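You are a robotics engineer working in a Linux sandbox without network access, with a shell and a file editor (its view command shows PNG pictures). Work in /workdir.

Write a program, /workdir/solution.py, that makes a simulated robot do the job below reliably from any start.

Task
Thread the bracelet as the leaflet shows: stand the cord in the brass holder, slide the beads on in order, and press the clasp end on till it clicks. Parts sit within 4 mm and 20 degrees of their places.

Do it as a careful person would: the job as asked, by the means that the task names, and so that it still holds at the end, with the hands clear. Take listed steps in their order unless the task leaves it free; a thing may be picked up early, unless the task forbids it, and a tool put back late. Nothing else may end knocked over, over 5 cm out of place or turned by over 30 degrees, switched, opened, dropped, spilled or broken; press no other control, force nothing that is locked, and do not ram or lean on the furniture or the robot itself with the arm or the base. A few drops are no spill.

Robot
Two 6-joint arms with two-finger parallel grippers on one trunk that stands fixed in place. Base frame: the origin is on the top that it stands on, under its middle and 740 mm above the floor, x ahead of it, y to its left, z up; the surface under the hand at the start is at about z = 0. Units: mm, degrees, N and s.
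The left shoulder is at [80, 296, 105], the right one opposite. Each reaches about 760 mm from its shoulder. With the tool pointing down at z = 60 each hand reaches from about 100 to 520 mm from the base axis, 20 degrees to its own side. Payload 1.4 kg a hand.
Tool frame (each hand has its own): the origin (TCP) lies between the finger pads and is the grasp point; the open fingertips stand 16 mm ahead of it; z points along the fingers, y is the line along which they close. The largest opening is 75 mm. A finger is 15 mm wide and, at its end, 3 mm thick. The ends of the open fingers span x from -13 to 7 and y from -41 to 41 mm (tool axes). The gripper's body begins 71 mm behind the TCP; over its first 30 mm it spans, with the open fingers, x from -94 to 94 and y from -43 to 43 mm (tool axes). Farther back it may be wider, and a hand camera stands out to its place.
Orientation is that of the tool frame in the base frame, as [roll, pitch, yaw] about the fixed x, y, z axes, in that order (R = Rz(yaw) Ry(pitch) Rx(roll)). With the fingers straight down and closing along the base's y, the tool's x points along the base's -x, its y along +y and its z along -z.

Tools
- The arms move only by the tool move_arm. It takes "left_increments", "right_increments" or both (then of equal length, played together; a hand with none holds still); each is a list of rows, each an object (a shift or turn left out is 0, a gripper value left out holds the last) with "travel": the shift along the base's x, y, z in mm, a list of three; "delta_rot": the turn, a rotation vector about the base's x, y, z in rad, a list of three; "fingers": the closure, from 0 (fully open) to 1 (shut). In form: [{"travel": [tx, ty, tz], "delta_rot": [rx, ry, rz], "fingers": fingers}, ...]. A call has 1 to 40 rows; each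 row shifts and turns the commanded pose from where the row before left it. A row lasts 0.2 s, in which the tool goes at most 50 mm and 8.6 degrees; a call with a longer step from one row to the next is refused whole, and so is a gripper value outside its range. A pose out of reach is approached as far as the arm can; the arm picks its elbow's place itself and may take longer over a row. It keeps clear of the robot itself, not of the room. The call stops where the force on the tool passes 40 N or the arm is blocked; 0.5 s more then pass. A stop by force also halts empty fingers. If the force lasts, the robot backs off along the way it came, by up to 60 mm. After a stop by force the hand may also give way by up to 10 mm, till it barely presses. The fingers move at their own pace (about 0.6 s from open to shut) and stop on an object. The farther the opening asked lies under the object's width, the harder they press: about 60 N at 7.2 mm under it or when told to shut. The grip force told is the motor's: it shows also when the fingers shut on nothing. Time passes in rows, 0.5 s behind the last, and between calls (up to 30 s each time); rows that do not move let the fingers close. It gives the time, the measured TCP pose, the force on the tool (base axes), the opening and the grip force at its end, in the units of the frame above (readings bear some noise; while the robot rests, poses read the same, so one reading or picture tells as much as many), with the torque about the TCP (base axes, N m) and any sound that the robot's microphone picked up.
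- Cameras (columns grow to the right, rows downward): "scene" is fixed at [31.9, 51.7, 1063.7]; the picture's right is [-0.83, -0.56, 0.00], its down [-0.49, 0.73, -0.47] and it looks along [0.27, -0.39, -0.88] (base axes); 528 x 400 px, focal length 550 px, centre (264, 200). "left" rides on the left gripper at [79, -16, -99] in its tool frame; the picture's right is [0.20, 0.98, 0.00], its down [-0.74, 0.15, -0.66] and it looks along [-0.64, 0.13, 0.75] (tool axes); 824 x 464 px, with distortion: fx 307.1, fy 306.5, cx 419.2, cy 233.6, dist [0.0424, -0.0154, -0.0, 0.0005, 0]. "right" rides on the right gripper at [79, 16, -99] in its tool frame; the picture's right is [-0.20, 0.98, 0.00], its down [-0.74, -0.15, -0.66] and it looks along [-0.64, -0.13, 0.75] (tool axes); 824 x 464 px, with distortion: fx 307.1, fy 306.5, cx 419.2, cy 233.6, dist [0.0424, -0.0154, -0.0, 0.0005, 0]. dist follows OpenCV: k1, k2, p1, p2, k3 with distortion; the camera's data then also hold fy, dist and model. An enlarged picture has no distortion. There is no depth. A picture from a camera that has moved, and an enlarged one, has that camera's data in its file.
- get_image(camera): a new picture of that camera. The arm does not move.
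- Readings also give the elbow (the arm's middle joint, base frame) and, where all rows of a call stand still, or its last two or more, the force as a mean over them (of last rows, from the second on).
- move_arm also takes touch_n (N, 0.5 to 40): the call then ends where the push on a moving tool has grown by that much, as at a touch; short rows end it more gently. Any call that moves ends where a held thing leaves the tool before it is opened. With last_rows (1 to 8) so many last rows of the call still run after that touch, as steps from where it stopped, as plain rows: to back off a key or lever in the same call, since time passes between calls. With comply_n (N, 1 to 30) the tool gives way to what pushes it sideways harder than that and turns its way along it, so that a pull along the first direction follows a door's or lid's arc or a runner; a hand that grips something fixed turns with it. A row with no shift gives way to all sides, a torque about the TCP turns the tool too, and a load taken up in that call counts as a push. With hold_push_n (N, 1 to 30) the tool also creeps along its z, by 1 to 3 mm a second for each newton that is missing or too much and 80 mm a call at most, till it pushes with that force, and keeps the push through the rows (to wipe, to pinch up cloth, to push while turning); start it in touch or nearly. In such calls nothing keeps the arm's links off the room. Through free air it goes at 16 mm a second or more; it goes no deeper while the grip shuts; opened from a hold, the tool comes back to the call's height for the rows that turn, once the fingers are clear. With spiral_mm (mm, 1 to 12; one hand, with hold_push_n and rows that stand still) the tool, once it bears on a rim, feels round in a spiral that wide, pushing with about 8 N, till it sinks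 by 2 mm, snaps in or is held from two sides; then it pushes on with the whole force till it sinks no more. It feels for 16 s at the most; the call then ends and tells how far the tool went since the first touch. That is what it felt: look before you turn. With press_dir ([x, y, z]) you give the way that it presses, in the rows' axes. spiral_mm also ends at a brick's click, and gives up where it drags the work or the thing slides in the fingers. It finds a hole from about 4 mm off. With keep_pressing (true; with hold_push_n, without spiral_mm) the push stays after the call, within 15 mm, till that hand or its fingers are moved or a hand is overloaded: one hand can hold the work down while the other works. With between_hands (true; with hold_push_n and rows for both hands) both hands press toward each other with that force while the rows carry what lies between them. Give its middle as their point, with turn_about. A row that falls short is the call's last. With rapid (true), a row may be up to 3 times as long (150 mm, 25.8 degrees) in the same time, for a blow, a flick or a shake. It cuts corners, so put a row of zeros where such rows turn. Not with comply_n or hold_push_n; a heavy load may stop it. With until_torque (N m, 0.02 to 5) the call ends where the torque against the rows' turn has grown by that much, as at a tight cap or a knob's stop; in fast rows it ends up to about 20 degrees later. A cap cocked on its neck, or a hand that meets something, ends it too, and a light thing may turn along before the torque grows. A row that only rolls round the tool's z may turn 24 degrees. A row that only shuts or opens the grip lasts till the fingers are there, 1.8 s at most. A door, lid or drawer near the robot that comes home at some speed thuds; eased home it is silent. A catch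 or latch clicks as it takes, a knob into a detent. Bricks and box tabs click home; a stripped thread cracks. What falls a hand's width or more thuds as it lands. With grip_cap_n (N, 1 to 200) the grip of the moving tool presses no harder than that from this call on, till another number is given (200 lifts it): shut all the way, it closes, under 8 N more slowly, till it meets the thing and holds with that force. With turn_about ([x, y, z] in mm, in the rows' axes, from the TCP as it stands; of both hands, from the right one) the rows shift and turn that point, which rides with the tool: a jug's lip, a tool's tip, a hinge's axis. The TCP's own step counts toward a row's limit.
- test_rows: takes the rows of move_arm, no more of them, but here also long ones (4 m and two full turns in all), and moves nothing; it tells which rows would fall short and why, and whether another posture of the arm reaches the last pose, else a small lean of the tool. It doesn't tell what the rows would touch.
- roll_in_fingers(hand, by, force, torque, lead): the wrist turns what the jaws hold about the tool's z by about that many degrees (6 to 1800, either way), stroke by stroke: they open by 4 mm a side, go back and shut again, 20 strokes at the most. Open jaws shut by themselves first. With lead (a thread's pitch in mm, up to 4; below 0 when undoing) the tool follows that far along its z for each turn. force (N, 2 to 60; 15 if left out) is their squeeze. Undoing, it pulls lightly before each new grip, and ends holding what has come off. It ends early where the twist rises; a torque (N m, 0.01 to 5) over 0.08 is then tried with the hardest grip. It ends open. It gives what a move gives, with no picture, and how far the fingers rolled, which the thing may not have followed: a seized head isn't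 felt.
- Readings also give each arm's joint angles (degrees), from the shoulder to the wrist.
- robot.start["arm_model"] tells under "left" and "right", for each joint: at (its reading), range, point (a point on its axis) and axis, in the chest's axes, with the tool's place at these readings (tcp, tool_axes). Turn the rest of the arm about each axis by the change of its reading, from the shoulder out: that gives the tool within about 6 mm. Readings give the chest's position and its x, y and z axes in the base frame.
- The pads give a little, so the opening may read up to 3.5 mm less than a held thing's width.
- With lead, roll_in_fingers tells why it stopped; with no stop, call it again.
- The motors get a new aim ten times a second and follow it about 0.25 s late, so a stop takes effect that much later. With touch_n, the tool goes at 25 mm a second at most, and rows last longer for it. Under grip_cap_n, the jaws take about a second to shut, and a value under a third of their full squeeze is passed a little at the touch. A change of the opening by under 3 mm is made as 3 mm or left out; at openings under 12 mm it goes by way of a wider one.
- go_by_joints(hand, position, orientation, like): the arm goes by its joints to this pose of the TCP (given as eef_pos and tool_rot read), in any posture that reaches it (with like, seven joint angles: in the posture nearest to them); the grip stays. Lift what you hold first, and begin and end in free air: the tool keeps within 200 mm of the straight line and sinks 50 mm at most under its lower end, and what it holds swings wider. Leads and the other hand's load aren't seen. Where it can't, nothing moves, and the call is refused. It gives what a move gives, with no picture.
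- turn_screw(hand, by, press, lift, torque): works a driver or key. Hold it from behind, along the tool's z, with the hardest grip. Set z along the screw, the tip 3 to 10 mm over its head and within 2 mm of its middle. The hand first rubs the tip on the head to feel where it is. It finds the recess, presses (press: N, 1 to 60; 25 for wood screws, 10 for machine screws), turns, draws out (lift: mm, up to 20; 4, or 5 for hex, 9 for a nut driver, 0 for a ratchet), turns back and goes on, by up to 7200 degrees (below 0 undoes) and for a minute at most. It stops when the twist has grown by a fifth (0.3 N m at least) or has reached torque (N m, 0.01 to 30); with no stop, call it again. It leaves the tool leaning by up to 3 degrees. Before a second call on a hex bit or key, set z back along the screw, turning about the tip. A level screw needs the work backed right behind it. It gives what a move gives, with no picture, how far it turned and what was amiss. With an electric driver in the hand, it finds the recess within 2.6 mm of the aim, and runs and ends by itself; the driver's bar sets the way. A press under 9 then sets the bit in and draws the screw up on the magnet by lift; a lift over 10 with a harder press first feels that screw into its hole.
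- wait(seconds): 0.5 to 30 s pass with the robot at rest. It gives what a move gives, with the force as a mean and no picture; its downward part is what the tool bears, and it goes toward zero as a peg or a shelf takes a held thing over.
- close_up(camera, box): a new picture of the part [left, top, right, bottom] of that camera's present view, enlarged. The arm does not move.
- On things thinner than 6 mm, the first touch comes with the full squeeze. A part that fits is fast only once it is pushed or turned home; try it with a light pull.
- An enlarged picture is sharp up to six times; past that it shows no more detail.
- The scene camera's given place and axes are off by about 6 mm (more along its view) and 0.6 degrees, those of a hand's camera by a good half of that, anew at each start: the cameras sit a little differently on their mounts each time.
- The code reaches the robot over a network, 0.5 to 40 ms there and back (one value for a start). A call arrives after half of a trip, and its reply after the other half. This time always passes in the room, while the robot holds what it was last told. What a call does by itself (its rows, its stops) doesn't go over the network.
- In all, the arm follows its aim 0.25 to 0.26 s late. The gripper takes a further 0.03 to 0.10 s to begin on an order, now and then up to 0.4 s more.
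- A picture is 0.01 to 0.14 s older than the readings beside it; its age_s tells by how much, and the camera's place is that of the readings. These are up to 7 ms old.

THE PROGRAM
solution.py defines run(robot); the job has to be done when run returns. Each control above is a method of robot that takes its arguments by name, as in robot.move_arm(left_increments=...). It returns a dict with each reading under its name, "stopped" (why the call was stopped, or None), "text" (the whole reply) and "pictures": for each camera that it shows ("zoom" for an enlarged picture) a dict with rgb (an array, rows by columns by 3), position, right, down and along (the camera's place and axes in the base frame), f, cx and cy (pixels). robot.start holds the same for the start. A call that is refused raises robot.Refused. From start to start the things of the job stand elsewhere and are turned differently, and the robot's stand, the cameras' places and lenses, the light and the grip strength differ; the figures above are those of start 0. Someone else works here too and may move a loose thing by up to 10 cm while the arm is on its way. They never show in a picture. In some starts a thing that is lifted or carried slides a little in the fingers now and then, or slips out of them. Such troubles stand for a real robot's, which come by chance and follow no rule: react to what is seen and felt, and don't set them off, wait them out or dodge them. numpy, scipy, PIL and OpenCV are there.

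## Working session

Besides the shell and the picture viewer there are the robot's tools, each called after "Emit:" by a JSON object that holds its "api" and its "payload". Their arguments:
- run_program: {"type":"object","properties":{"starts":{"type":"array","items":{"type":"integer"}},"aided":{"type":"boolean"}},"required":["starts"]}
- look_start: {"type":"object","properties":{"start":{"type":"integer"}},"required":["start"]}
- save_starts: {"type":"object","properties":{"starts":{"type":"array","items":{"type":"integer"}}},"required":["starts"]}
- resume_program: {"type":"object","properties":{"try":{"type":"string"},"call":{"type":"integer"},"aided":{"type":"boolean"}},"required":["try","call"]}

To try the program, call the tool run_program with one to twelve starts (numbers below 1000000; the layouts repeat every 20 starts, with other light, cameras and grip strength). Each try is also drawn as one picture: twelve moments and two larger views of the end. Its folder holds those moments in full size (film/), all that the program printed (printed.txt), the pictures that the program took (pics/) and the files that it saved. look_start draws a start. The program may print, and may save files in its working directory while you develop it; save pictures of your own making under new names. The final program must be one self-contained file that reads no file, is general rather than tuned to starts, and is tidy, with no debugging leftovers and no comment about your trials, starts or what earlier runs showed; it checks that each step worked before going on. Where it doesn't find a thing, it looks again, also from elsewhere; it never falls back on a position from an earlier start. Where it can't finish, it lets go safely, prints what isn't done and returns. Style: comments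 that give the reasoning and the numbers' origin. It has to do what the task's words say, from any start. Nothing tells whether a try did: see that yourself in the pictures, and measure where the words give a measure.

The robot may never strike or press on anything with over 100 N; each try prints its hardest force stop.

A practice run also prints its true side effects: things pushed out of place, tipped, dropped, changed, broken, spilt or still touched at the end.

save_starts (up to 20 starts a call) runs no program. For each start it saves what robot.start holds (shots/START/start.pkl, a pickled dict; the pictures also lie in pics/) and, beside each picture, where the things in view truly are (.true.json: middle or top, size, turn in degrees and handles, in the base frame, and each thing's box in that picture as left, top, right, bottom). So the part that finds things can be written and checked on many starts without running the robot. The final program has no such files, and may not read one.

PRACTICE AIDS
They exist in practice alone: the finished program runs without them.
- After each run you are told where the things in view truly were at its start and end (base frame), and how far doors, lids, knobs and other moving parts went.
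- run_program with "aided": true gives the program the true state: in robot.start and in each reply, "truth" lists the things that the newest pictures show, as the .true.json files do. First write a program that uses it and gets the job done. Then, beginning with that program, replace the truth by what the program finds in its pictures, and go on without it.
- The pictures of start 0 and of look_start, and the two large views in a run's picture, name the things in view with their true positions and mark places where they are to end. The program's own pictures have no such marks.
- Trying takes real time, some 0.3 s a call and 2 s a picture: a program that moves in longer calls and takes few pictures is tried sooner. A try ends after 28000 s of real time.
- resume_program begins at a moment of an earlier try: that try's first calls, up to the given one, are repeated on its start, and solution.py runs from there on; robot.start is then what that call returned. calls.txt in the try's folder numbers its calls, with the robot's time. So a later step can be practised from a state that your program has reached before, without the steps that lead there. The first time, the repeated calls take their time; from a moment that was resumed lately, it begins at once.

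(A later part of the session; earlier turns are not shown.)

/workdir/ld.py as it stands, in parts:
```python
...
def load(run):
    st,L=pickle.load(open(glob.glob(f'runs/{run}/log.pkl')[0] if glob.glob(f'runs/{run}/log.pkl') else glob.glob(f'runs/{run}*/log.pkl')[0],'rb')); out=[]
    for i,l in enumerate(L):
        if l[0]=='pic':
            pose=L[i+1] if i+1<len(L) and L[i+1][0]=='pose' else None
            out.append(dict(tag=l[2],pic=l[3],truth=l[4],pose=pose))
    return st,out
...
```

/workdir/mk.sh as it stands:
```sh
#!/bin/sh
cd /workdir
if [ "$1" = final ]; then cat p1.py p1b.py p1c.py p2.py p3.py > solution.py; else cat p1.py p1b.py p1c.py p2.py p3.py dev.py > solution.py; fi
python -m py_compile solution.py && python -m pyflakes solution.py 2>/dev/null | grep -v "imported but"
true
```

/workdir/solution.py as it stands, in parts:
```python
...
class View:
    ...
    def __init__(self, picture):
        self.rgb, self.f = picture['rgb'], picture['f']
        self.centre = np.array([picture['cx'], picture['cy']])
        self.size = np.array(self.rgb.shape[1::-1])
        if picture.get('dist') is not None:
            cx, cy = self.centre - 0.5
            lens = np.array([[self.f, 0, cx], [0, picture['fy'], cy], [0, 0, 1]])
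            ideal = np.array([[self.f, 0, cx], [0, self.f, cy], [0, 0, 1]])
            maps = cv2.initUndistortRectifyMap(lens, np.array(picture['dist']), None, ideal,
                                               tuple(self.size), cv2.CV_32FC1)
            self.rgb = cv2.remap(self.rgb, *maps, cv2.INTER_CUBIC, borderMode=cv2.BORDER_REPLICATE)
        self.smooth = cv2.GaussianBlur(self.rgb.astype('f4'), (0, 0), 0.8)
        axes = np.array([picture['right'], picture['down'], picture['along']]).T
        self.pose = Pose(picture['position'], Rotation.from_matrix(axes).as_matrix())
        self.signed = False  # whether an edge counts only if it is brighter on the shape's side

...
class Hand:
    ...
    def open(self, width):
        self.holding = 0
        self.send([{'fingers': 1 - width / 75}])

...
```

View /workdir/my/a.png

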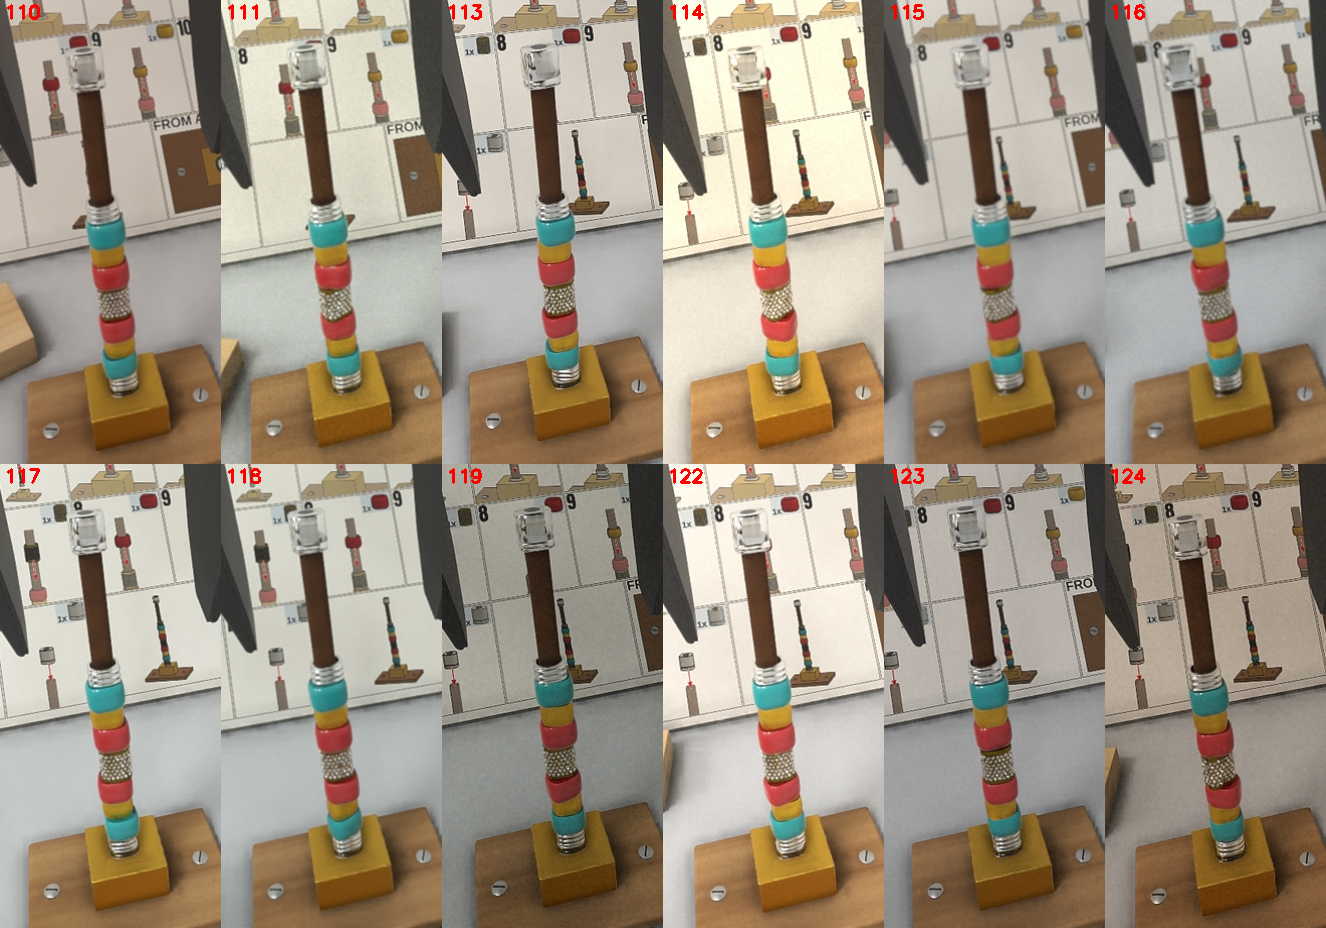

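Emit:
{"api": "run_program", "payload": {"starts": [120,121,125,126,127,128,129,132,134,135,139,142]}}

```text
start 120: the program ran to its end; ended at 694 s after 711 calls; force stops 0; side effects: none; picture: runs/038_start120/film.png
truly, at the start (base frame, mm): silver ribbed spacer middle [305.0, -212.0, 9.0], turned -95.0 degrees; teal ceramic bead middle [164.0, -486.0, 11.0], turned -133.0 degrees; gold barrel bead middle [260.0, -200.0, 10.0], turned -124.0 degrees; red ceramic bead middle [203.0, -510.0, 11.0], turned -104.0 degrees; crystal barrel middle [239.0, -285.0, 14.0], turned -91.0 degrees; red ceramic bead middle [211.0, -411.0, 11.0], turned -125.0 degrees; gold barrel bead middle [283.0, -297.0, 10.0], turned -103.0 degrees; teal ceramic bead middle [226.0, -473.0, 11.0], turned -141.0 degrees; silver ribbed spacer middle [249.0, -243.0, 9.0], turned -87.0 degrees; brown bracelet cord middle [440.0, -250.0, 104.0], turned -92.0 degrees; silver clasp end middle [250.0, -435.0, 12.0], turned -122.0 degrees; plain loom side middle [432.0, 180.0, 6.0], turned -90.0 degrees; bolted loom side middle [317.0, 180.0, 61.0], turned -90.0 degrees; blue ceramic bead middle [187.0, -448.0, 11.0], turned -129.0 degrees; ceramic bead tray middle [207.0, -460.0, 7.0], turned -122.0 degrees; spring comb middle [367.0, 385.0, 60.0], turned -90.0 degrees
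truly, at the end (base frame, mm): silver ribbed spacer middle [377.0, -400.0, 38.0], turned -96.0 degrees; teal ceramic bead middle [376.0, -400.0, 129.0], turned -104.0 degrees; gold barrel bead middle [378.0, -400.0, 60.0], turned -93.0 degrees; red ceramic bead middle [377.0, -400.0, 105.0], turned -84.0 degrees; crystal barrel middle [377.0, -400.0, 89.0], turned -98.0 degrees; red ceramic bead middle [378.0, -400.0, 72.0], turned -84.0 degrees; gold barrel bead middle [376.0, -400.0, 117.0], turned -88.0 degrees; teal ceramic bead middle [377.0, -400.0, 48.0], turned -94.0 degrees; silver ribbed spacer middle [378.0, -400.0, 140.0], turned -85.0 degrees; brown bracelet cord middle [377.0, -400.0, 112.0], turned -90.0 degrees; silver clasp end middle [377.0, -400.0, 207.0], turned -89.0 degrees; plain loom side middle [432.0, 180.0, 6.0], turned -90.0 degrees; bolted loom side middle [317.0, 180.0, 61.0], turned -90.0 degrees; blue ceramic bead middle [188.0, -449.0, 11.0], turned -129.0 degrees; spring comb middle [367.0, 385.0, 60.0], turned -90.0 degrees; oak spacer tube middle [425.0, 385.0, 60.0], turned -90.0 degrees
The bracelet is threaded and its clasp end has clicked.

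start 121: the program ran to its end; ended at 887 s after 1156 calls; force stops 0; side effects: none; picture: runs/038_start121/film.png
truly, at the start (base frame, mm): silver ribbed spacer middle [263.0, 5.0, 9.0], turned -95.0 degrees; gold barrel bead middle [218.0, 16.0, 10.0], turned -124.0 degrees; crystal barrel middle [197.0, -69.0, 14.0], turned -91.0 degrees; red ceramic bead middle [168.0, -251.0, 11.0], turned -58.0 degrees; gold barrel bead middle [241.0, -80.0, 10.0], turned -103.0 degrees; teal ceramic bead middle [231.0, -261.0, 11.0], turned -74.0 degrees; silver ribbed spacer middle [207.0, -27.0, 9.0], turned -87.0 degrees; brown bracelet cord middle [453.0, -25.0, 104.0], turned -99.0 degrees; silver clasp end middle [206.0, -225.0, 12.0], turned -55.0 degrees; oak spacer tube middle [425.0, 175.0, 60.0], turned -90.0 degrees; spring comb middle [367.0, 175.0, 60.0], turned -90.0 degrees; plain loom side middle [432.0, 380.0, 6.0], turned -90.0 degrees; bolted loom side middle [317.0, 380.0, 61.0], turned -90.0 degrees; warp roller middle [309.0, 175.0, 72.0], turned -90.0 degrees; oak parts rack middle [367.0, 175.0, 18.0], turned -90.0 degrees; ceramic bead tray middle [212.0, -274.0, 7.0], turned -55.0 degrees
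truly, at the end (base frame, mm): silver ribbed spacer middle [376.0, -200.0, 140.0], turned -87.0 degrees; teal ceramic bead middle [377.0, -200.0, 48.0], turned -106.0 degrees; gold barrel bead middle [376.0, -200.0, 117.0], turned 91.0 degrees; red ceramic bead middle [376.0, -201.0, 72.0], turned -92.0 degrees; crystal barrel middle [377.0, -199.0, 89.0], turned -91.0 degrees; red ceramic bead middle [377.0, -200.0, 105.0], turned 86.0 degrees; gold barrel bead middle [377.0, -201.0, 60.0], turned -104.0 degrees; teal ceramic bead middle [377.0, -201.0, 129.0], turned 93.0 degrees; silver ribbed spacer middle [377.0, -200.0, 38.0], turned -90.0 degrees; brown bracelet cord middle [377.0, -200.0, 112.0], turned -90.0 degrees; silver clasp end middle [377.0, -200.0, 207.0], turned -91.0 degrees; oak spacer tube middle [425.0, 175.0, 60.0], turned -90.0 degrees; spring comb middle [367.0, 175.0, 60.0], turned -90.0 degrees; plain loom side middle [432.0, 380.0, 6.0], turned -90.0 degrees; bolted loom side middle [317.0, 380.0, 61.0], turned -90.0 degrees; warp roller middle [309.0, 175.0, 72.0], turned -90.0 degrees
The bracelet is threaded and its clasp end has clicked.

start 125: the program ran to its end; ended at 784 s after 1000 calls; force stops 0; side effects: none; picture: runs/038_start125/film.png
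truly, at the start (base frame, mm): silver ribbed spacer middle [270.0, -9.0, 9.0], turned -96.0 degrees; teal ceramic bead middle [218.0, -345.0, 11.0], turned -69.0 degrees; gold barrel bead middle [225.0, 2.0, 10.0], turned -125.0 degrees; red ceramic bead middle [257.0, -321.0, 11.0], turned -40.0 degrees; crystal barrel middle [203.0, -83.0, 14.0], turned -92.0 degrees; red ceramic bead middle [172.0, -270.0, 11.0], turned -61.0 degrees; gold barrel bead middle [248.0, -95.0, 10.0], turned -104.0 degrees; teal ceramic bead middle [234.0, -283.0, 11.0], turned -77.0 degrees; silver ribbed spacer middle [214.0, -40.0, 9.0], turned -88.0 degrees; brown bracelet cord middle [473.0, -137.0, 104.0], turned -107.0 degrees; silver clasp end middle [211.0, -246.0, 12.0], turned -58.0 degrees; oak spacer tube middle [425.0, 175.0, 60.0], turned -90.0 degrees; spring comb middle [367.0, 175.0, 60.0], turned -90.0 degrees; plain loom side middle [432.0, 380.0, 6.0], turned -90.0 degrees; bolted loom side middle [317.0, 380.0, 61.0], turned -90.0 degrees; warp roller middle [309.0, 175.0, 72.0], turned -90.0 degrees
truly, at the end (base frame, mm): silver ribbed spacer middle [378.0, -200.0, 140.0], turned -85.0 degrees; teal ceramic bead middle [378.0, -199.0, 48.0], turned -94.0 degrees; gold barrel bead middle [376.0, -200.0, 117.0], turned 89.0 degrees; red ceramic bead middle [377.0, -200.0, 105.0], turned -89.0 degrees; crystal barrel middle [377.0, -200.0, 89.0], turned -84.0 degrees; red ceramic bead middle [377.0, -200.0, 72.0], turned -87.0 degrees; gold barrel bead middle [378.0, -199.0, 60.0], turned -91.0 degrees; teal ceramic bead middle [376.0, -201.0, 129.0], turned -91.0 degrees; silver ribbed spacer middle [378.0, -200.0, 38.0], turned -88.0 degrees; brown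 bracelet cord middle [377.0, -200.0, 112.0], turned -90.0 degrees; silver clasp end middle [377.0, -200.0, 207.0], turned -89.0 degrees; oak spacer tube middle [425.0, 175.0, 60.0], turned -90.0 degrees; spring comb middle [367.0, 175.0, 60.0], turned -90.0 degrees; plain loom side middle [432.0, 380.0, 6.0], turned -90.0 degrees; bolted loom side middle [317.0, 380.0, 61.0], turned -90.0 degrees; warp roller middle [309.0, 175.0, 72.0], turned -90.0 degrees
The bracelet is threaded and its clasp end has clicked.

start 126: the program ran to its end; ended at 903 s after 851 calls; force stops 0; side effects: none; picture: runs/038_start126/film.png
truly, at the start (base frame, mm): silver ribbed spacer middle [157.0, 38.0, 9.0], turned -68.0 degrees; teal ceramic bead middle [260.0, -295.0, 11.0], turned -107.0 degrees; gold barrel bead middle [112.0, 28.0, 10.0], turned -97.0 degrees; red ceramic bead middle [306.0, -299.0, 11.0], turned -78.0 degrees; crystal barrel middle [132.0, -58.0, 14.0], turned -64.0 degrees; red ceramic bead middle [269.0, -207.0, 11.0], turned -99.0 degrees; gold barrel bead middle [176.0, -48.0, 10.0], turned -76.0 degrees; teal ceramic bead middle [310.0, -256.0, 11.0], turned -115.0 degrees; silver ribbed spacer middle [122.0, -15.0, 9.0], turned -60.0 degrees; brown bracelet cord middle [301.0, 87.0, 104.0], turned -80.0 degrees; silver clasp end middle [315.0, -212.0, 12.0], turned -96.0 degrees; oak spacer tube middle [325.0, 275.0, 60.0], turned -90.0 degrees; black ratchet disc middle [332.0, 202.0, 5.0], turned -90.0 degrees; ceramic bead tray middle [288.0, -253.0, 7.0], turned -96.0 degrees; oak parts rack middle [267.0, 275.0, 18.0], turned -90.0 degrees; blue ceramic bead middle [265.0, -251.0, 11.0], turned -103.0 degrees
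truly, at the end (base frame, mm): silver ribbed spacer middle [277.0, -99.0, 38.0], turned 89.0 degrees; teal ceramic bead middle [277.0, -99.0, 48.0], turned -85.0 degrees; gold barrel bead middle [277.0, -100.0, 117.0], turned -91.0 degrees; red ceramic bead middle [277.0, -99.0, 72.0], turned -82.0 degrees; crystal barrel middle [277.0, -100.0, 89.0], turned -92.0 degrees; red ceramic bead middle [277.0, -100.0, 105.0], turned -108.0 degrees; gold barrel bead middle [277.0, -99.0, 60.0], turned -82.0 degrees; teal ceramic bead middle [277.0, -99.0, 129.0], turned -90.0 degrees; silver ribbed spacer middle [277.0, -99.0, 140.0], turned -93.0 degrees; brown bracelet cord middle [277.0, -100.0, 112.0], turned -90.0 degrees; silver clasp end middle [277.0, -100.0, 207.0], turned -89.0 degrees; oak spacer tube middle [325.0, 275.0, 60.0], turned -90.0 degrees; black ratchet disc middle [332.0, 202.0, 5.0], turned -90.0 degrees; oak parts rack middle [267.0, 275.0, 18.0], turned -90.0 degrees; red roller knob middle [267.0, 202.0, 10.0], turned -90.0 degrees; warp roller middle [209.0, 275.0, 72.0], turned -90.0 degrees
The bracelet is threaded and its clasp end has clicked.

start 127: the program ran to its end; ended at 670 s after 643 calls; force stops 0; side effects: none; picture: runs/038_start127/film.png
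truly, at the start (base frame, mm): silver ribbed spacer middle [289.0, -12.0, 9.0], turned -71.0 degrees; teal ceramic bead middle [236.0, -360.0, 11.0], turned -136.0 degrees; gold barrel bead middle [244.0, -21.0, 10.0], turned -100.0 degrees; red ceramic bead middle [274.0, -387.0, 11.0], turned -107.0 degrees; crystal barrel middle [260.0, -107.0, 14.0], turned -67.0 degrees; red ceramic bead middle [287.0, -288.0, 11.0], turned -128.0 degrees; gold barrel bead middle [305.0, -99.0, 10.0], turned -79.0 degrees; teal ceramic bead middle [299.0, -351.0, 11.0], turned -144.0 degrees; silver ribbed spacer middle [252.0, -64.0, 9.0], turned -63.0 degrees; brown bracelet cord middle [406.0, -61.0, 104.0], turned -91.0 degrees; silver clasp end middle [325.0, -315.0, 12.0], turned -125.0 degrees; oak spacer tube middle [425.0, 175.0, 60.0], turned -90.0 degrees; spring comb middle [367.0, 175.0, 60.0], turned -90.0 degrees; plain loom side middle [432.0, 380.0, 6.0], turned -90.0 degrees; bolted loom side middle [317.0, 380.0, 61.0], turned -90.0 degrees; warp roller middle [309.0, 175.0, 72.0], turned -90.0 degrees
truly, at the end (base frame, mm): silver ribbed spacer middle [377.0, -200.0, 140.0], turned -90.0 degrees; teal ceramic bead middle [378.0, -199.0, 48.0], turned -104.0 degrees; gold barrel bead middle [377.0, -200.0, 60.0], turned -94.0 degrees; red ceramic bead middle [377.0, -199.0, 105.0], turned -92.0 degrees; crystal barrel middle [377.0, -199.0, 89.0], turned -92.0 degrees; red ceramic bead middle [377.0, -200.0, 72.0], turned -87.0 degrees; gold barrel bead middle [378.0, -200.0, 117.0], turned -87.0 degrees; teal ceramic bead middle [377.0, -200.0, 129.0], turned -72.0 degrees; silver ribbed spacer middle [376.0, -200.0, 38.0], turned -92.0 degrees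; brown bracelet cord middle [377.0, -200.0, 112.0], turned -90.0 degrees; silver clasp end middle [377.0, -200.0, 207.0], turned -91.0 degrees; oak spacer tube middle [425.0, 175.0, 60.0], turned -90.0 degrees; spring comb middle [367.0, 175.0, 60.0], turned -90.0 degrees; plain loom side middle [432.0, 380.0, 6.0], turned -90.0 degrees; bolted loom side middle [317.0, 380.0, 61.0], turned -90.0 degrees; warp roller middle [309.0, 175.0, 72.0], turned -90.0 degrees
The bracelet is threaded and its clasp end has clicked.

start 128: the program ran to its end; ended at 739 s after 704 calls; force stops 0; side effects: none; picture: runs/038_start128/film.png
truly, at the start (base frame, mm): silver ribbed spacer middle [319.0, 25.0, 9.0], turned -83.0 degrees; teal ceramic bead middle [237.0, -391.0, 11.0], turned -123.0 degrees; gold barrel bead middle [273.0, 27.0, 10.0], turned -112.0 degrees; red ceramic bead middle [280.0, -408.0, 11.0], turned -94.0 degrees; crystal barrel middle [269.0, -61.0, 14.0], turned -79.0 degrees; red ceramic bead middle [270.0, -310.0, 11.0], turned -115.0 degrees; gold barrel bead middle [315.0, -63.0, 10.0], turned -91.0 degrees; teal ceramic bead middle [297.0, -368.0, 11.0], turned -131.0 degrees; silver ribbed spacer middle [271.0, -17.0, 9.0], turned -75.0 degrees; brown bracelet cord middle [472.0, -121.0, 104.0], turned -76.0 degrees; silver clasp end middle [313.0, -327.0, 12.0], turned -112.0 degrees; plain loom side middle [432.0, 380.0, 6.0], turned -90.0 degrees; oak spacer tube middle [425.0, 175.0, 60.0], turned -90.0 degrees; spring comb middle [367.0, 175.0, 60.0], turned -90.0 degrees; bolted loom side middle [317.0, 380.0, 61.0], turned -90.0 degrees; warp roller middle [309.0, 175.0, 72.0], turned -90.0 degrees
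truly, at the end (base frame, mm): silver ribbed spacer middle [377.0, -199.0, 38.0], turned -96.0 degrees; teal ceramic bead middle [376.0, -200.0, 48.0], turned -92.0 degrees; gold barrel bead middle [378.0, -200.0, 117.0], turned 89.0 degrees; red ceramic bead middle [377.0, -200.0, 105.0], turned -82.0 degrees; crystal barrel middle [378.0, -200.0, 89.0], turned -94.0 degrees; red ceramic bead middle [376.0, -200.0, 72.0], turned -95.0 degrees; gold barrel bead middle [376.0, -200.0, 60.0], turned -95.0 degrees; teal ceramic bead middle [377.0, -200.0, 129.0], turned -90.0 degrees; silver ribbed spacer middle [376.0, -199.0, 140.0], turned -83.0 degrees; brown bracelet cord middle [377.0, -200.0, 112.0], turned -90.0 degrees; silver clasp end middle [377.0, -200.0, 207.0], turned -90.0 degrees; plain loom side middle [432.0, 380.0, 6.0], turned -90.0 degrees; oak spacer tube middle [425.0, 175.0, 60.0], turned -90.0 degrees; spring comb middle [367.0, 175.0, 60.0], turned -90.0 degrees; bolted loom side middle [317.0, 380.0, 61.0], turned -90.0 degrees; warp roller middle [309.0, 175.0, 72.0], turned -90.0 degrees
The bracelet is threaded and its clasp end has clicked.

start 129: the program ran to its end; ended at 859 s after 846 calls; force stops 0; side effects: none; picture: runs/038_start129/film.png
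truly, at the start (base frame, mm): silver ribbed spacer middle [217.0, 91.0, 9.0], turned -74.0 degrees; teal ceramic bead middle [192.0, -325.0, 11.0], turned -128.0 degrees; gold barrel bead middle [172.0, 85.0, 10.0], turned -103.0 degrees; red ceramic bead middle [233.0, -346.0, 11.0], turned -99.0 degrees; crystal barrel middle [183.0, -2.0, 14.0], turned -70.0 degrees; red ceramic bead middle [233.0, -247.0, 11.0], turned -120.0 degrees; gold barrel bead middle [228.0, 4.0, 10.0], turned -82.0 degrees; teal ceramic bead middle [253.0, -307.0, 11.0], turned -136.0 degrees; silver ribbed spacer middle [177.0, 42.0, 9.0], turned -66.0 degrees; brown bracelet cord middle [375.0, -128.0, 104.0], turned -66.0 degrees; silver clasp end middle [274.0, -268.0, 12.0], turned -117.0 degrees; oak spacer tube middle [325.0, 275.0, 60.0], turned -90.0 degrees; spring comb middle [267.0, 275.0, 60.0], turned -90.0 degrees; black ratchet disc middle [332.0, 202.0, 5.0], turned -90.0 degrees; oak parts rack middle [267.0, 275.0, 18.0], turned -90.0 degrees; ceramic bead tray middle [233.0, -296.0, 7.0], turned -117.0 degrees
truly, at the end (base frame, mm): silver ribbed spacer middle [277.0, -100.0, 140.0], turned -90.0 degrees; teal ceramic bead middle [278.0, -99.0, 48.0], turned -93.0 degrees; gold barrel bead middle [278.0, -100.0, 117.0], turned -91.0 degrees; red ceramic bead middle [277.0, -99.0, 72.0], turned -91.0 degrees; crystal barrel middle [276.0, -101.0, 89.0], turned -94.0 degrees; red ceramic bead middle [277.0, -100.0, 105.0], turned -76.0 degrees; gold barrel bead middle [277.0, -99.0, 60.0], turned -92.0 degrees; teal ceramic bead middle [278.0, -100.0, 129.0], turned -91.0 degrees; silver ribbed spacer middle [277.0, -99.0, 38.0], turned -72.0 degrees; brown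 bracelet cord middle [277.0, -100.0, 112.0], turned -89.0 degrees; silver clasp end middle [277.0, -100.0, 207.0], turned -91.0 degrees; oak spacer tube middle [325.0, 275.0, 60.0], turned -90.0 degrees; spring comb middle [267.0, 275.0, 60.0], turned -90.0 degrees; black ratchet disc middle [332.0, 202.0, 5.0], turned -90.0 degrees; oak parts rack middle [267.0, 275.0, 18.0], turned -90.0 degrees; warp roller middle [209.0, 275.0, 72.0], turned -90.0 degrees
The bracelet is threaded and its clasp end has clicked.

start 132: the program ran to its end; ended at 720 s after 690 calls; force stops 0; side effects: none; picture: runs/038_start132/film.png
truly, at the start (base frame, mm): silver ribbed spacer middle [229.0, 75.0, 9.0], turned -50.0 degrees; teal ceramic bead middle [251.0, -250.0, 11.0], turned -98.0 degrees; gold barrel bead middle [189.0, 51.0, 10.0], turned -79.0 degrees; red ceramic bead middle [297.0, -248.0, 11.0], turned -69.0 degrees; crystal barrel middle [235.0, -24.0, 14.0], turned -46.0 degrees; red ceramic bead middle [246.0, -163.0, 11.0], turned -90.0 degrees; gold barrel bead middle [274.0, -1.0, 10.0], turned -58.0 degrees; teal ceramic bead middle [294.0, -204.0, 11.0], turned -106.0 degrees; silver ribbed spacer middle [212.0, 13.0, 9.0], turned -42.0 degrees; brown bracelet cord middle [388.0, 75.0, 104.0], turned -90.0 degrees; silver clasp end middle [292.0, -160.0, 12.0], turned -87.0 degrees; oak spacer tube middle [425.0, 275.0, 60.0], turned -90.0 degrees; spring comb middle [367.0, 275.0, 60.0], turned -90.0 degrees; warp roller middle [309.0, 275.0, 72.0], turned -90.0 degrees; oak parts rack middle [367.0, 275.0, 18.0], turned -90.0 degrees; red roller knob middle [367.0, 202.0, 10.0], turned -90.0 degrees
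truly, at the end (base frame, mm): silver ribbed spacer middle [376.0, -100.0, 140.0], turned -91.0 degrees; teal ceramic bead middle [377.0, -99.0, 48.0], turned -98.0 degrees; gold barrel bead middle [377.0, -99.0, 60.0], turned -94.0 degrees; red ceramic bead middle [377.0, -99.0, 72.0], turned -94.0 degrees; crystal barrel middle [376.0, -100.0, 89.0], turned -95.0 degrees; red ceramic bead middle [376.0, -101.0, 105.0], turned -93.0 degrees; gold barrel bead middle [377.0, -100.0, 117.0], turned -95.0 degrees; teal ceramic bead middle [377.0, -100.0, 129.0], turned -95.0 degrees; silver ribbed spacer middle [377.0, -99.0, 38.0], turned -85.0 degrees; brown bracelet cord middle [377.0, -100.0, 112.0], turned -94.0 degrees; silver clasp end middle [377.0, -100.0, 207.0], turned -90.0 degrees; oak spacer tube middle [425.0, 275.0, 60.0], turned -90.0 degrees; spring comb middle [367.0, 275.0, 60.0], turned -90.0 degrees; warp roller middle [309.0, 275.0, 72.0], turned -90.0 degrees; oak parts rack middle [367.0, 275.0, 18.0], turned -90.0 degrees; red roller knob middle [367.0, 202.0, 10.0], turned -90.0 degrees
The bracelet is threaded and its clasp end has clicked.

start 134: the program ran to its end; ended at 758 s after 715 calls; force stops 0; side effects: none; picture: runs/038_start134/film.png
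truly, at the start (base frame, mm): silver ribbed spacer middle [231.0, -13.0, 9.0], turned -58.0 degrees; teal ceramic bead middle [323.0, -455.0, 11.0], turned -62.0 degrees; gold barrel bead middle [189.0, -31.0, 10.0], turned -87.0 degrees; red ceramic bead middle [359.0, -426.0, 11.0], turned -33.0 degrees; crystal barrel middle [223.0, -112.0, 14.0], turned -54.0 degrees; red ceramic bead middle [268.0, -387.0, 11.0], turned -54.0 degrees; gold barrel bead middle [265.0, -94.0, 10.0], turned -66.0 degrees; teal ceramic bead middle [331.0, -392.0, 11.0], turned -70.0 degrees; silver ribbed spacer middle [206.0, -71.0, 9.0], turned -50.0 degrees; brown bracelet cord middle [394.0, -19.0, 104.0], turned -108.0 degrees; spring comb middle [367.0, 175.0, 60.0], turned -90.0 degrees; oak spacer tube middle [425.0, 175.0, 60.0], turned -90.0 degrees; plain loom side middle [432.0, 380.0, 6.0], turned -90.0 degrees; bolted loom side middle [317.0, 380.0, 61.0], turned -90.0 degrees; warp roller middle [309.0, 175.0, 72.0], turned -90.0 degrees; oak parts rack middle [367.0, 175.0, 18.0], turned -90.0 degrees
truly, at the end (base frame, mm): silver ribbed spacer middle [376.0, -199.0, 140.0], turned -85.0 degrees; teal ceramic bead middle [377.0, -200.0, 48.0], turned -90.0 degrees; gold barrel bead middle [377.0, -201.0, 117.0], turned -86.0 degrees; red ceramic bead middle [378.0, -200.0, 105.0], turned 83.0 degrees; crystal barrel middle [376.0, -200.0, 89.0], turned -89.0 degrees; red ceramic bead middle [377.0, -201.0, 72.0], turned -89.0 degrees; gold barrel bead middle [376.0, -200.0, 60.0], turned -98.0 degrees; teal ceramic bead middle [376.0, -200.0, 129.0], turned -86.0 degrees; silver ribbed spacer middle [377.0, -200.0, 38.0], turned -88.0 degrees; brown bracelet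 cord middle [377.0, -200.0, 112.0], turned -90.0 degrees; silver clasp end middle [377.0, -200.0, 207.0], turned -89.0 degrees; spring comb middle [367.0, 175.0, 60.0], turned -90.0 degrees; oak spacer tube middle [425.0, 175.0, 60.0], turned -90.0 degrees; plain loom side middle [432.0, 380.0, 6.0], turned -90.0 degrees; bolted loom side middle [317.0, 380.0, 61.0], turned -90.0 degrees; warp roller middle [309.0, 175.0, 72.0], turned -90.0 degrees
The bracelet is threaded and its clasp end has clicked.

start 135: the program ran to its end; ended at 728 s after 665 calls; force stops 0; side effects: none; picture: runs/038_start135/film.png
truly, at the start (base frame, mm): silver ribbed spacer middle [189.0, -52.0, 9.0], turned -44.0 degrees; teal ceramic bead middle [403.0, -473.0, 11.0], turned -80.0 degrees; gold barrel bead middle [153.0, -80.0, 10.0], turned -73.0 degrees; red ceramic bead middle [446.0, -456.0, 11.0], turned -51.0 degrees; crystal barrel middle [206.0, -150.0, 14.0], turned -40.0 degrees; red ceramic bead middle [372.0, -391.0, 11.0], turned -72.0 degrees; gold barrel bead middle [243.0, -122.0, 10.0], turned -52.0 degrees; teal ceramic bead middle [430.0, -415.0, 11.0], turned -88.0 degrees; silver ribbed spacer middle [179.0, -115.0, 9.0], turned -36.0 degrees; brown bracelet cord middle [430.0, -92.0, 104.0], turned -80.0 degrees; silver clasp end middle [415.0, -374.0, 12.0], turned -69.0 degrees; oak spacer tube middle [425.0, 175.0, 60.0], turned -90.0 degrees; spring comb middle [367.0, 175.0, 60.0], turned -90.0 degrees; plain loom side middle [432.0, 380.0, 6.0], turned -90.0 degrees; bolted loom side middle [317.0, 380.0, 61.0], turned -90.0 degrees; oak parts rack middle [367.0, 175.0, 18.0], turned -90.0 degrees
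truly, at the end (base frame, mm): silver ribbed spacer middle [376.0, -201.0, 140.0], turned -93.0 degrees; teal ceramic bead middle [377.0, -200.0, 129.0], turned -76.0 degrees; gold barrel bead middle [377.0, -200.0, 60.0], turned -89.0 degrees; red ceramic bead middle [377.0, -199.0, 105.0], turned -89.0 degrees; crystal barrel middle [376.0, -199.0, 89.0], turned -76.0 degrees; red ceramic bead middle [378.0, -201.0, 72.0], turned -88.0 degrees; gold barrel bead middle [377.0, -200.0, 117.0], turned -89.0 degrees; teal ceramic bead middle [378.0, -199.0, 48.0], turned -106.0 degrees; silver ribbed spacer middle [376.0, -200.0, 38.0], turned -90.0 degrees; brown bracelet cord middle [377.0, -200.0, 112.0], turned -90.0 degrees; silver clasp end middle [377.0, -200.0, 207.0], turned -90.0 degrees; oak spacer tube middle [425.0, 175.0, 60.0], turned -90.0 degrees; spring comb middle [367.0, 175.0, 60.0], turned -90.0 degrees; plain loom side middle [432.0, 380.0, 6.0], turned -90.0 degrees; bolted loom side middle [317.0, 380.0, 61.0], turned -90.0 degrees; warp roller middle [309.0, 175.0, 72.0], turned -90.0 degrees
The bracelet is threaded and its clasp end has clicked.

start 139: the program ran to its end; ended at 902 s after 866 calls; force stops 0; side effects: none; picture: runs/038_start139/film.png
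truly, at the start (base frame, mm): silver ribbed spacer middle [193.0, 32.0, 9.0], turned -67.0 degrees; teal ceramic bead middle [250.0, -408.0, 11.0], turned -66.0 degrees; gold barrel bead middle [148.0, 21.0, 10.0], turned -96.0 degrees; red ceramic bead middle [288.0, -382.0, 11.0], turned -37.0 degrees; crystal barrel middle [169.0, -64.0, 14.0], turned -63.0 degrees; red ceramic bead middle [199.0, -336.0, 11.0], turned -58.0 degrees; gold barrel bead middle [213.0, -53.0, 10.0], turned -75.0 degrees; teal ceramic bead middle [262.0, -346.0, 11.0], turned -74.0 degrees; silver ribbed spacer middle [158.0, -21.0, 9.0], turned -59.0 degrees; brown bracelet cord middle [351.0, -11.0, 104.0], turned -64.0 degrees; silver clasp end middle [237.0, -310.0, 12.0], turned -55.0 degrees; oak spacer tube middle [375.0, 225.0, 60.0], turned -90.0 degrees; spring comb middle [317.0, 225.0, 60.0], turned -90.0 degrees; oak parts rack middle [317.0, 225.0, 18.0], turned -90.0 degrees; warp roller middle [259.0, 225.0, 72.0], turned -90.0 degrees; plain loom side middle [382.0, 430.0, 6.0], turned -90.0 degrees
truly, at the end (base frame, mm): silver ribbed spacer middle [327.0, -150.0, 38.0], turned -85.0 degrees; teal ceramic bead middle [327.0, -150.0, 48.0], turned -90.0 degrees; gold barrel bead middle [326.0, -150.0, 60.0], turned -102.0 degrees; red ceramic bead middle [328.0, -151.0, 72.0], turned -73.0 degrees; crystal barrel middle [326.0, -151.0, 89.0], turned -89.0 degrees; red ceramic bead middle [327.0, -151.0, 105.0], turned -91.0 degrees; gold barrel bead middle [328.0, -150.0, 117.0], turned -87.0 degrees; teal ceramic bead middle [326.0, -150.0, 129.0], turned -89.0 degrees; silver ribbed spacer middle [326.0, -150.0, 140.0], turned -89.0 degrees; brown bracelet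 cord middle [327.0, -150.0, 112.0], turned -90.0 degrees; silver clasp end middle [327.0, -150.0, 207.0], turned -89.0 degrees; oak spacer tube middle [375.0, 225.0, 60.0], turned -90.0 degrees; spring comb middle [317.0, 225.0, 60.0], turned -90.0 degrees; oak parts rack middle [317.0, 225.0, 18.0], turned -90.0 degrees; warp roller middle [259.0, 225.0, 72.0], turned -90.0 degrees; plain loom side middle [382.0, 430.0, 6.0], turned -90.0 degrees
The bracelet is threaded and its clasp end has clicked.

start 142: the program ran to its end; ended at 714 s after 669 calls; force stops 0; side effects: none; picture: runs/038_start142/film.png
truly, at the start (base frame, mm): teal ceramic bead middle [329.0, -470.0, 11.0], turned -94.0 degrees; red ceramic bead middle [375.0, -465.0, 11.0], turned -65.0 degrees; red ceramic bead middle [318.0, -383.0, 11.0], turned -86.0 degrees; teal ceramic bead middle [369.0, -421.0, 11.0], turned -102.0 degrees; brown bracelet cord middle [482.0, -96.0, 104.0], turned -95.0 degrees; silver clasp end middle [364.0, -378.0, 12.0], turned -83.0 degrees; oak spacer tube middle [425.0, 175.0, 60.0], turned -90.0 degrees; spring comb middle [367.0, 175.0, 60.0], turned -90.0 degrees; plain loom side middle [432.0, 380.0, 6.0], turned -90.0 degrees; bolted loom side middle [317.0, 380.0, 61.0], turned -90.0 degrees; warp roller middle [309.0, 175.0, 72.0], turned -90.0 degrees; oak parts rack middle [367.0, 175.0, 18.0], turned -90.0 degrees; ceramic bead tray middle [347.0, -424.0, 7.0], turned -83.0 degrees; blue ceramic bead middle [324.0, -427.0, 11.0], turned -90.0 degrees; red roller knob middle [367.0, 102.0, 10.0], turned -90.0 degrees; black ratchet disc middle [432.0, 102.0, 5.0], turned -90.0 degrees
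truly, at the end (base frame, mm): silver ribbed spacer middle [377.0, -201.0, 38.0], turned -90.0 degrees; teal ceramic bead middle [377.0, -199.0, 48.0], turned -91.0 degrees; gold barrel bead middle [377.0, -199.0, 60.0], turned -86.0 degrees; red ceramic bead middle [377.0, -199.0, 105.0], turned 78.0 degrees; crystal barrel middle [377.0, -200.0, 89.0], turned -91.0 degrees; red ceramic bead middle [377.0, -201.0, 72.0], turned -90.0 degrees; gold barrel bead middle [377.0, -199.0, 117.0], turned -90.0 degrees; teal ceramic bead middle [377.0, -199.0, 129.0], turned -89.0 degrees; silver ribbed spacer middle [377.0, -200.0, 140.0], turned -88.0 degrees; brown bracelet cord middle [377.0, -200.0, 112.0], turned -89.0 degrees; silver clasp end middle [377.0, -200.0, 207.0], turned -91.0 degrees; oak spacer tube middle [425.0, 175.0, 60.0], turned -90.0 degrees; spring comb middle [367.0, 175.0, 60.0], turned -90.0 degrees; plain loom side middle [432.0, 380.0, 6.0], turned -90.0 degrees; bolted loom side middle [317.0, 380.0, 61.0], turned -90.0 degrees; warp roller middle [309.0, 175.0, 72.0], turned -90.0 degrees
The bracelet is threaded and its clasp end has clicked.
```

```bash
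cd /workdir && cmp solution.py runs/038_start142/solution.py && cmp solution.py runs/037_start110/solution.py && echo same file; grep -n -E "open\(['\"]|pickle|truth\b|imwrite|np\.load|print\(" solution.py
for d in runs/038_*; do echo $d $(awk '{print $4}' $d/calls.txt | sort | uniq -c | tr '\n' ' '); done; grep ' wait' runs/038_*/calls.txt
python - <<'E'
import glob,cv2,json,numpy as np
ims=[]
for d in sorted(glob.glob('/workdir/runs/038_*')):
    fs=sorted(glob.glob(d+'/pics/*_zoom.png'),key=lambda f:int(f.split('/')[-1].split('_')[0]))
    im=cv2.imread(fs[-1]); h,w=im.shape[:2]
    c=im[:, w//2-110:w//2+110][::-1,::-1].copy()
    c=cv2.resize(c,(220,464))
    cv2.putText(c,d[-3:],(4,18),0,0.6,(0,0,255),2)
    ims.append(c)
cv2.imwrite('/workdir/my/b.png',np.vstack([np.hstack(ims[:6]),np.hstack(ims[6:])]))
# sequence of looks: W wide, t = close look with the camera high (at the tip), l = close look low
for d in sorted(glob.glob('/workdir/runs/03[78]_*')):
    fs=sorted([f for f in glob.glob(d+'/pics/*.json') if not f.split('/')[-1].startswith('000')],key=lambda f:int(f.split('/')[-1].split('_')[0]))
    s=''
    for f in fs:
        j=json.load(open(f)); j=j.get('camera',j) if isinstance(j.get('camera'),dict) else j
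        z=j['position'][2]
        s+='W' if 'right' in f.split('/')[-1] else ('t' if 225<z and j['along'][2]>-0.75 else 'l')
    print(d[-3:],s)
E
```

```text
same file
209:        shift (mm) and spin (degrees) tell how far, along and about the base axes, the truth
445:    The motors' readings are some degrees off the truth. Hence poses are kept in a frame that is
1481:        print('The bracelet is threaded and its clasp end has clicked.')
1483:        print(f'Stopped: {reason}. Not done:', '; '.join(name for name, _ in steps))
1487:        print(f'The hand is not drawn back: {reason}.')
runs/038_start120 77 close_up 14 get_image 521 move_arm 99 test_rows
runs/038_start121 89 close_up 21 get_image 674 move_arm 372 test_rows
runs/038_start125 87 close_up 19 get_image 603 move_arm 291 test_rows
runs/038_start126 92 close_up 18 get_image 666 move_arm 75 test_rows
runs/038_start127 78 close_up 13 get_image 504 move_arm 48 test_rows
runs/038_start128 84 close_up 15 get_image 549 move_arm 56 test_rows
runs/038_start129 91 close_up 15 get_image 666 move_arm 74 test_rows
runs/038_start132 80 close_up 14 get_image 547 move_arm 49 test_rows
runs/038_start134 80 close_up 13 get_image 574 move_arm 48 test_rows
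runs/038_start135 79 close_up 15 get_image 516 move_arm 55 test_rows
runs/038_start139 101 close_up 26 get_image 668 move_arm 71 test_rows
runs/038_start142 79 close_up 15 get_image 524 move_arm 51 test_rows
110 WtWtWttttllltttttWlllWWllltttWllltttWllltttWlllWWllltttWlllWWllltttWllltttWllltttWllltttWllltttWlllttttt
111 WtWtWtttlllltttttWllltttWlllWWllltttWllltttWllltttWllltttWllltttWllltttWllltttWllltttWlllttttt
113 WtWtWttttllltttttWllltttWllltttWllltttWllltttWllltttWlllWWllltttWlWllltttWllltttttWllWlWllltttWlllttttt
114 WtWtWtttlllltllttWllltttWllltttWllltttWllltttWlWllltttWllltttWllltttWllltttWllltttWlllttttt
115 WtWtWttttllltttttWllltttWllltttWllltttWllltttWllltttWlllWWllltttWllltttWllltttWllltttWlllttttt
116 WtWtWttttllltttttWllltttWllltttWllltttWllltttWllltttWlWllltttWllltttWllltttWllltttWlllttttt
117 WtWtWtttlllltttttWllltttWllltttWllltttWllltttWllltttWllltttWllltttWllltttWllltttttWlllttttt
118 WtWtWttttllltttttWllltttWllltttWllltttWllltttWllltttWllltttWllltttWlllWWllltttWllltttttWlllttttt
119 WtWtWttttllltttttWlWlllWWllltttWlllWWlWlllWWlllWllltttWllltttWlWllltttWllltttWllltttWllltttWllltttWllltttWlllttttt
122 WtWtWtttlllltttttWllltttWllltttWllltttWllltttWllltttWltWlllWWllltttWllltttWllltttWllltttWlllttttt
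123 WtWtWttttllltttttWllltttttWllltttWllltttWllltttWllltttWllltttWllltttWllltttWllltttWlllttttttttt
124 WtWtWtttlllllllttWllltttWllltttWllltttWllltttWllltttWllltttWllltttWllltttWllltttttttttWlllttttt
120 WtWtWtWttttllltttttWllltttWllltttWllltttWllltttWllltttWllltttWllltttWllltttWllltttWlllttttt
121 WtWtWtttllllttltlttWlWllltttWllltttWllltttWllltttWllltttWlllWWllltttWllltttWlllWWllltttWllltttWlWlllWWlllttttt
125 WtWtWttllllltttttttWllltttWllltttWllltttWlllWWllltttWllltttWllltttWllltttWlllWWllltttWllltttWlllWWlllttttt
126 WtWtWtltlllltttttWlllWWlllttWWllltttWllltttWllltttWllltttWllltttWllltttWllltttWltWllltttWllltttttttttWlllttttt
127 WtWtWttttllltttttWllltttWllltttWllltttWllltttWllltttWllltttWllltttWllltttWllltttttWlllttttt
128 WtWtWtttlllltttttttWllltttWllltttWllltttWllltttttWllltttWllltttWllltttWllltttWllltWWllltttWlllttttt
129 WtWtWttttllltttttWllltttttttttttWllltttttttWllltttWlllWWllltttWllltttWllltttWllltttWllltttWllltttWlllttttt
132 WtWtWtWttlllltllttWllltttWllltttWllltttWllltttWllltttWllltttWllltttWllltttWllltttttttWlllttttt
134 WtWtWtttllllttltlttWllltttWllltttWllltttWllltttWllltttWllltttWllltttWllltttWllltttttWlllttttt
135 WtWtWttltllltttttWllltttWllltttWllltttWllltttWllltttWlllWWllltttWllltttWllltttWllltttWlllttttt
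139 WtWtWttttllltttttWllltttWlllWWlllWlllWWlllWlllWWlllWlllWWlllWllltttWllltttWlWllltttWllltttWllltttWllltttWllltttWllltttWlllttttt
142 WtWtWtttlllltttttWllltttWllltttWllltttWllltttWllltttWlllWWllltttWllltttWllltttWllltttWlllttttt
```

View /workdir/my/b.png

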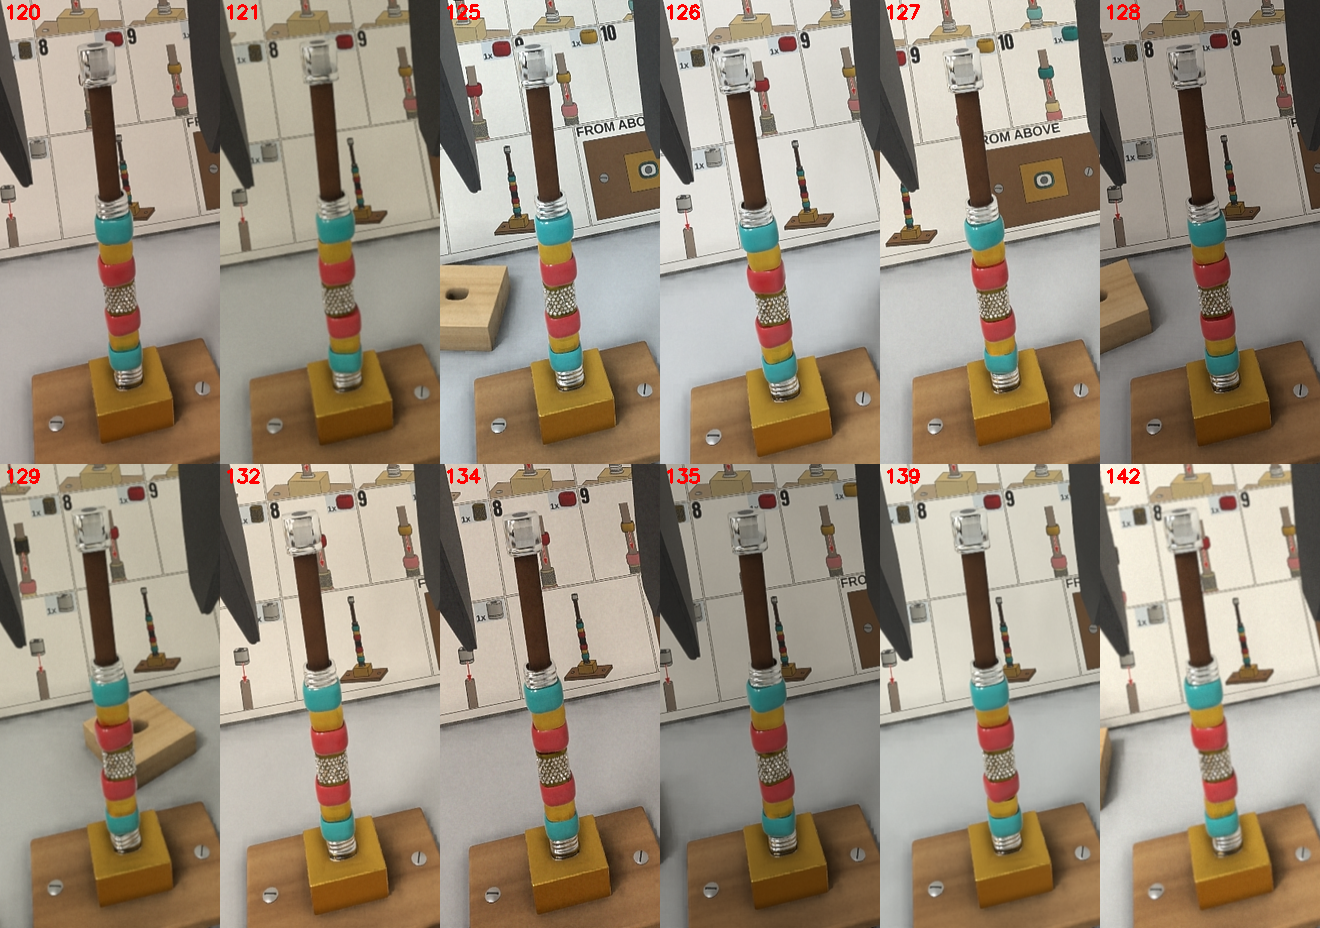

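```bash
cd /workdir && python - <<'E'
import glob,cv2,numpy as np
rows=[]
for n,s,idx in (('126','WtWtWtltlllltttttWlllWWlllttWWllltttW',None),('128','WtWtWtttlllltttttttWllltttWllltttWllltttWllltttttWllltttWllltttWllltttWllltttWllltWWllltttW',None)):
    fs=sorted([f for f in glob.glob(f'runs/038_start{n}/pics/*.png') if not f.split('/')[-1].startswith('000')],key=lambda f:int(f.split('/')[-1].split('_')[0]))
    k=s.rindex('tWW')
    row=[]
    for i in (k-1,k,k+4,k+7):
        im=cv2.imread(fs[i]); h,w=im.shape[:2]
        c=cv2.resize(im[:,w//2-h*3//8:w//2+h*3//8][::-1,::-1].copy(),(330,440))
        cv2.putText(c,n+' '+fs[i].split('/')[-1][:3],(4,18),0,0.6,(0,0,255),2); row.append(c)
    rows.append(np.hstack(row))
cv2.imwrite('my/c.png',np.vstack(rows))
E
```

```text
(no output)
```

View /workdir/my/c.png

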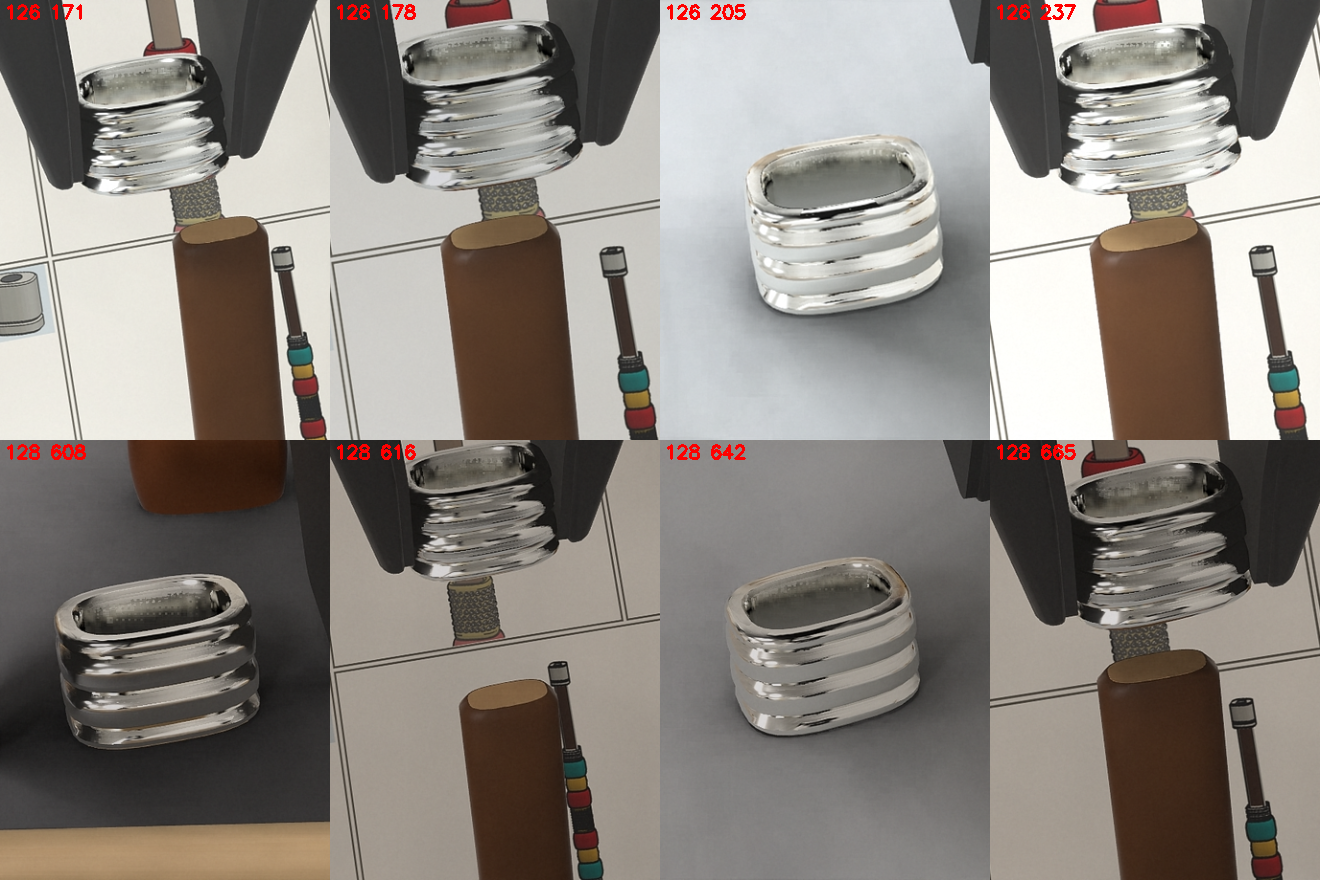

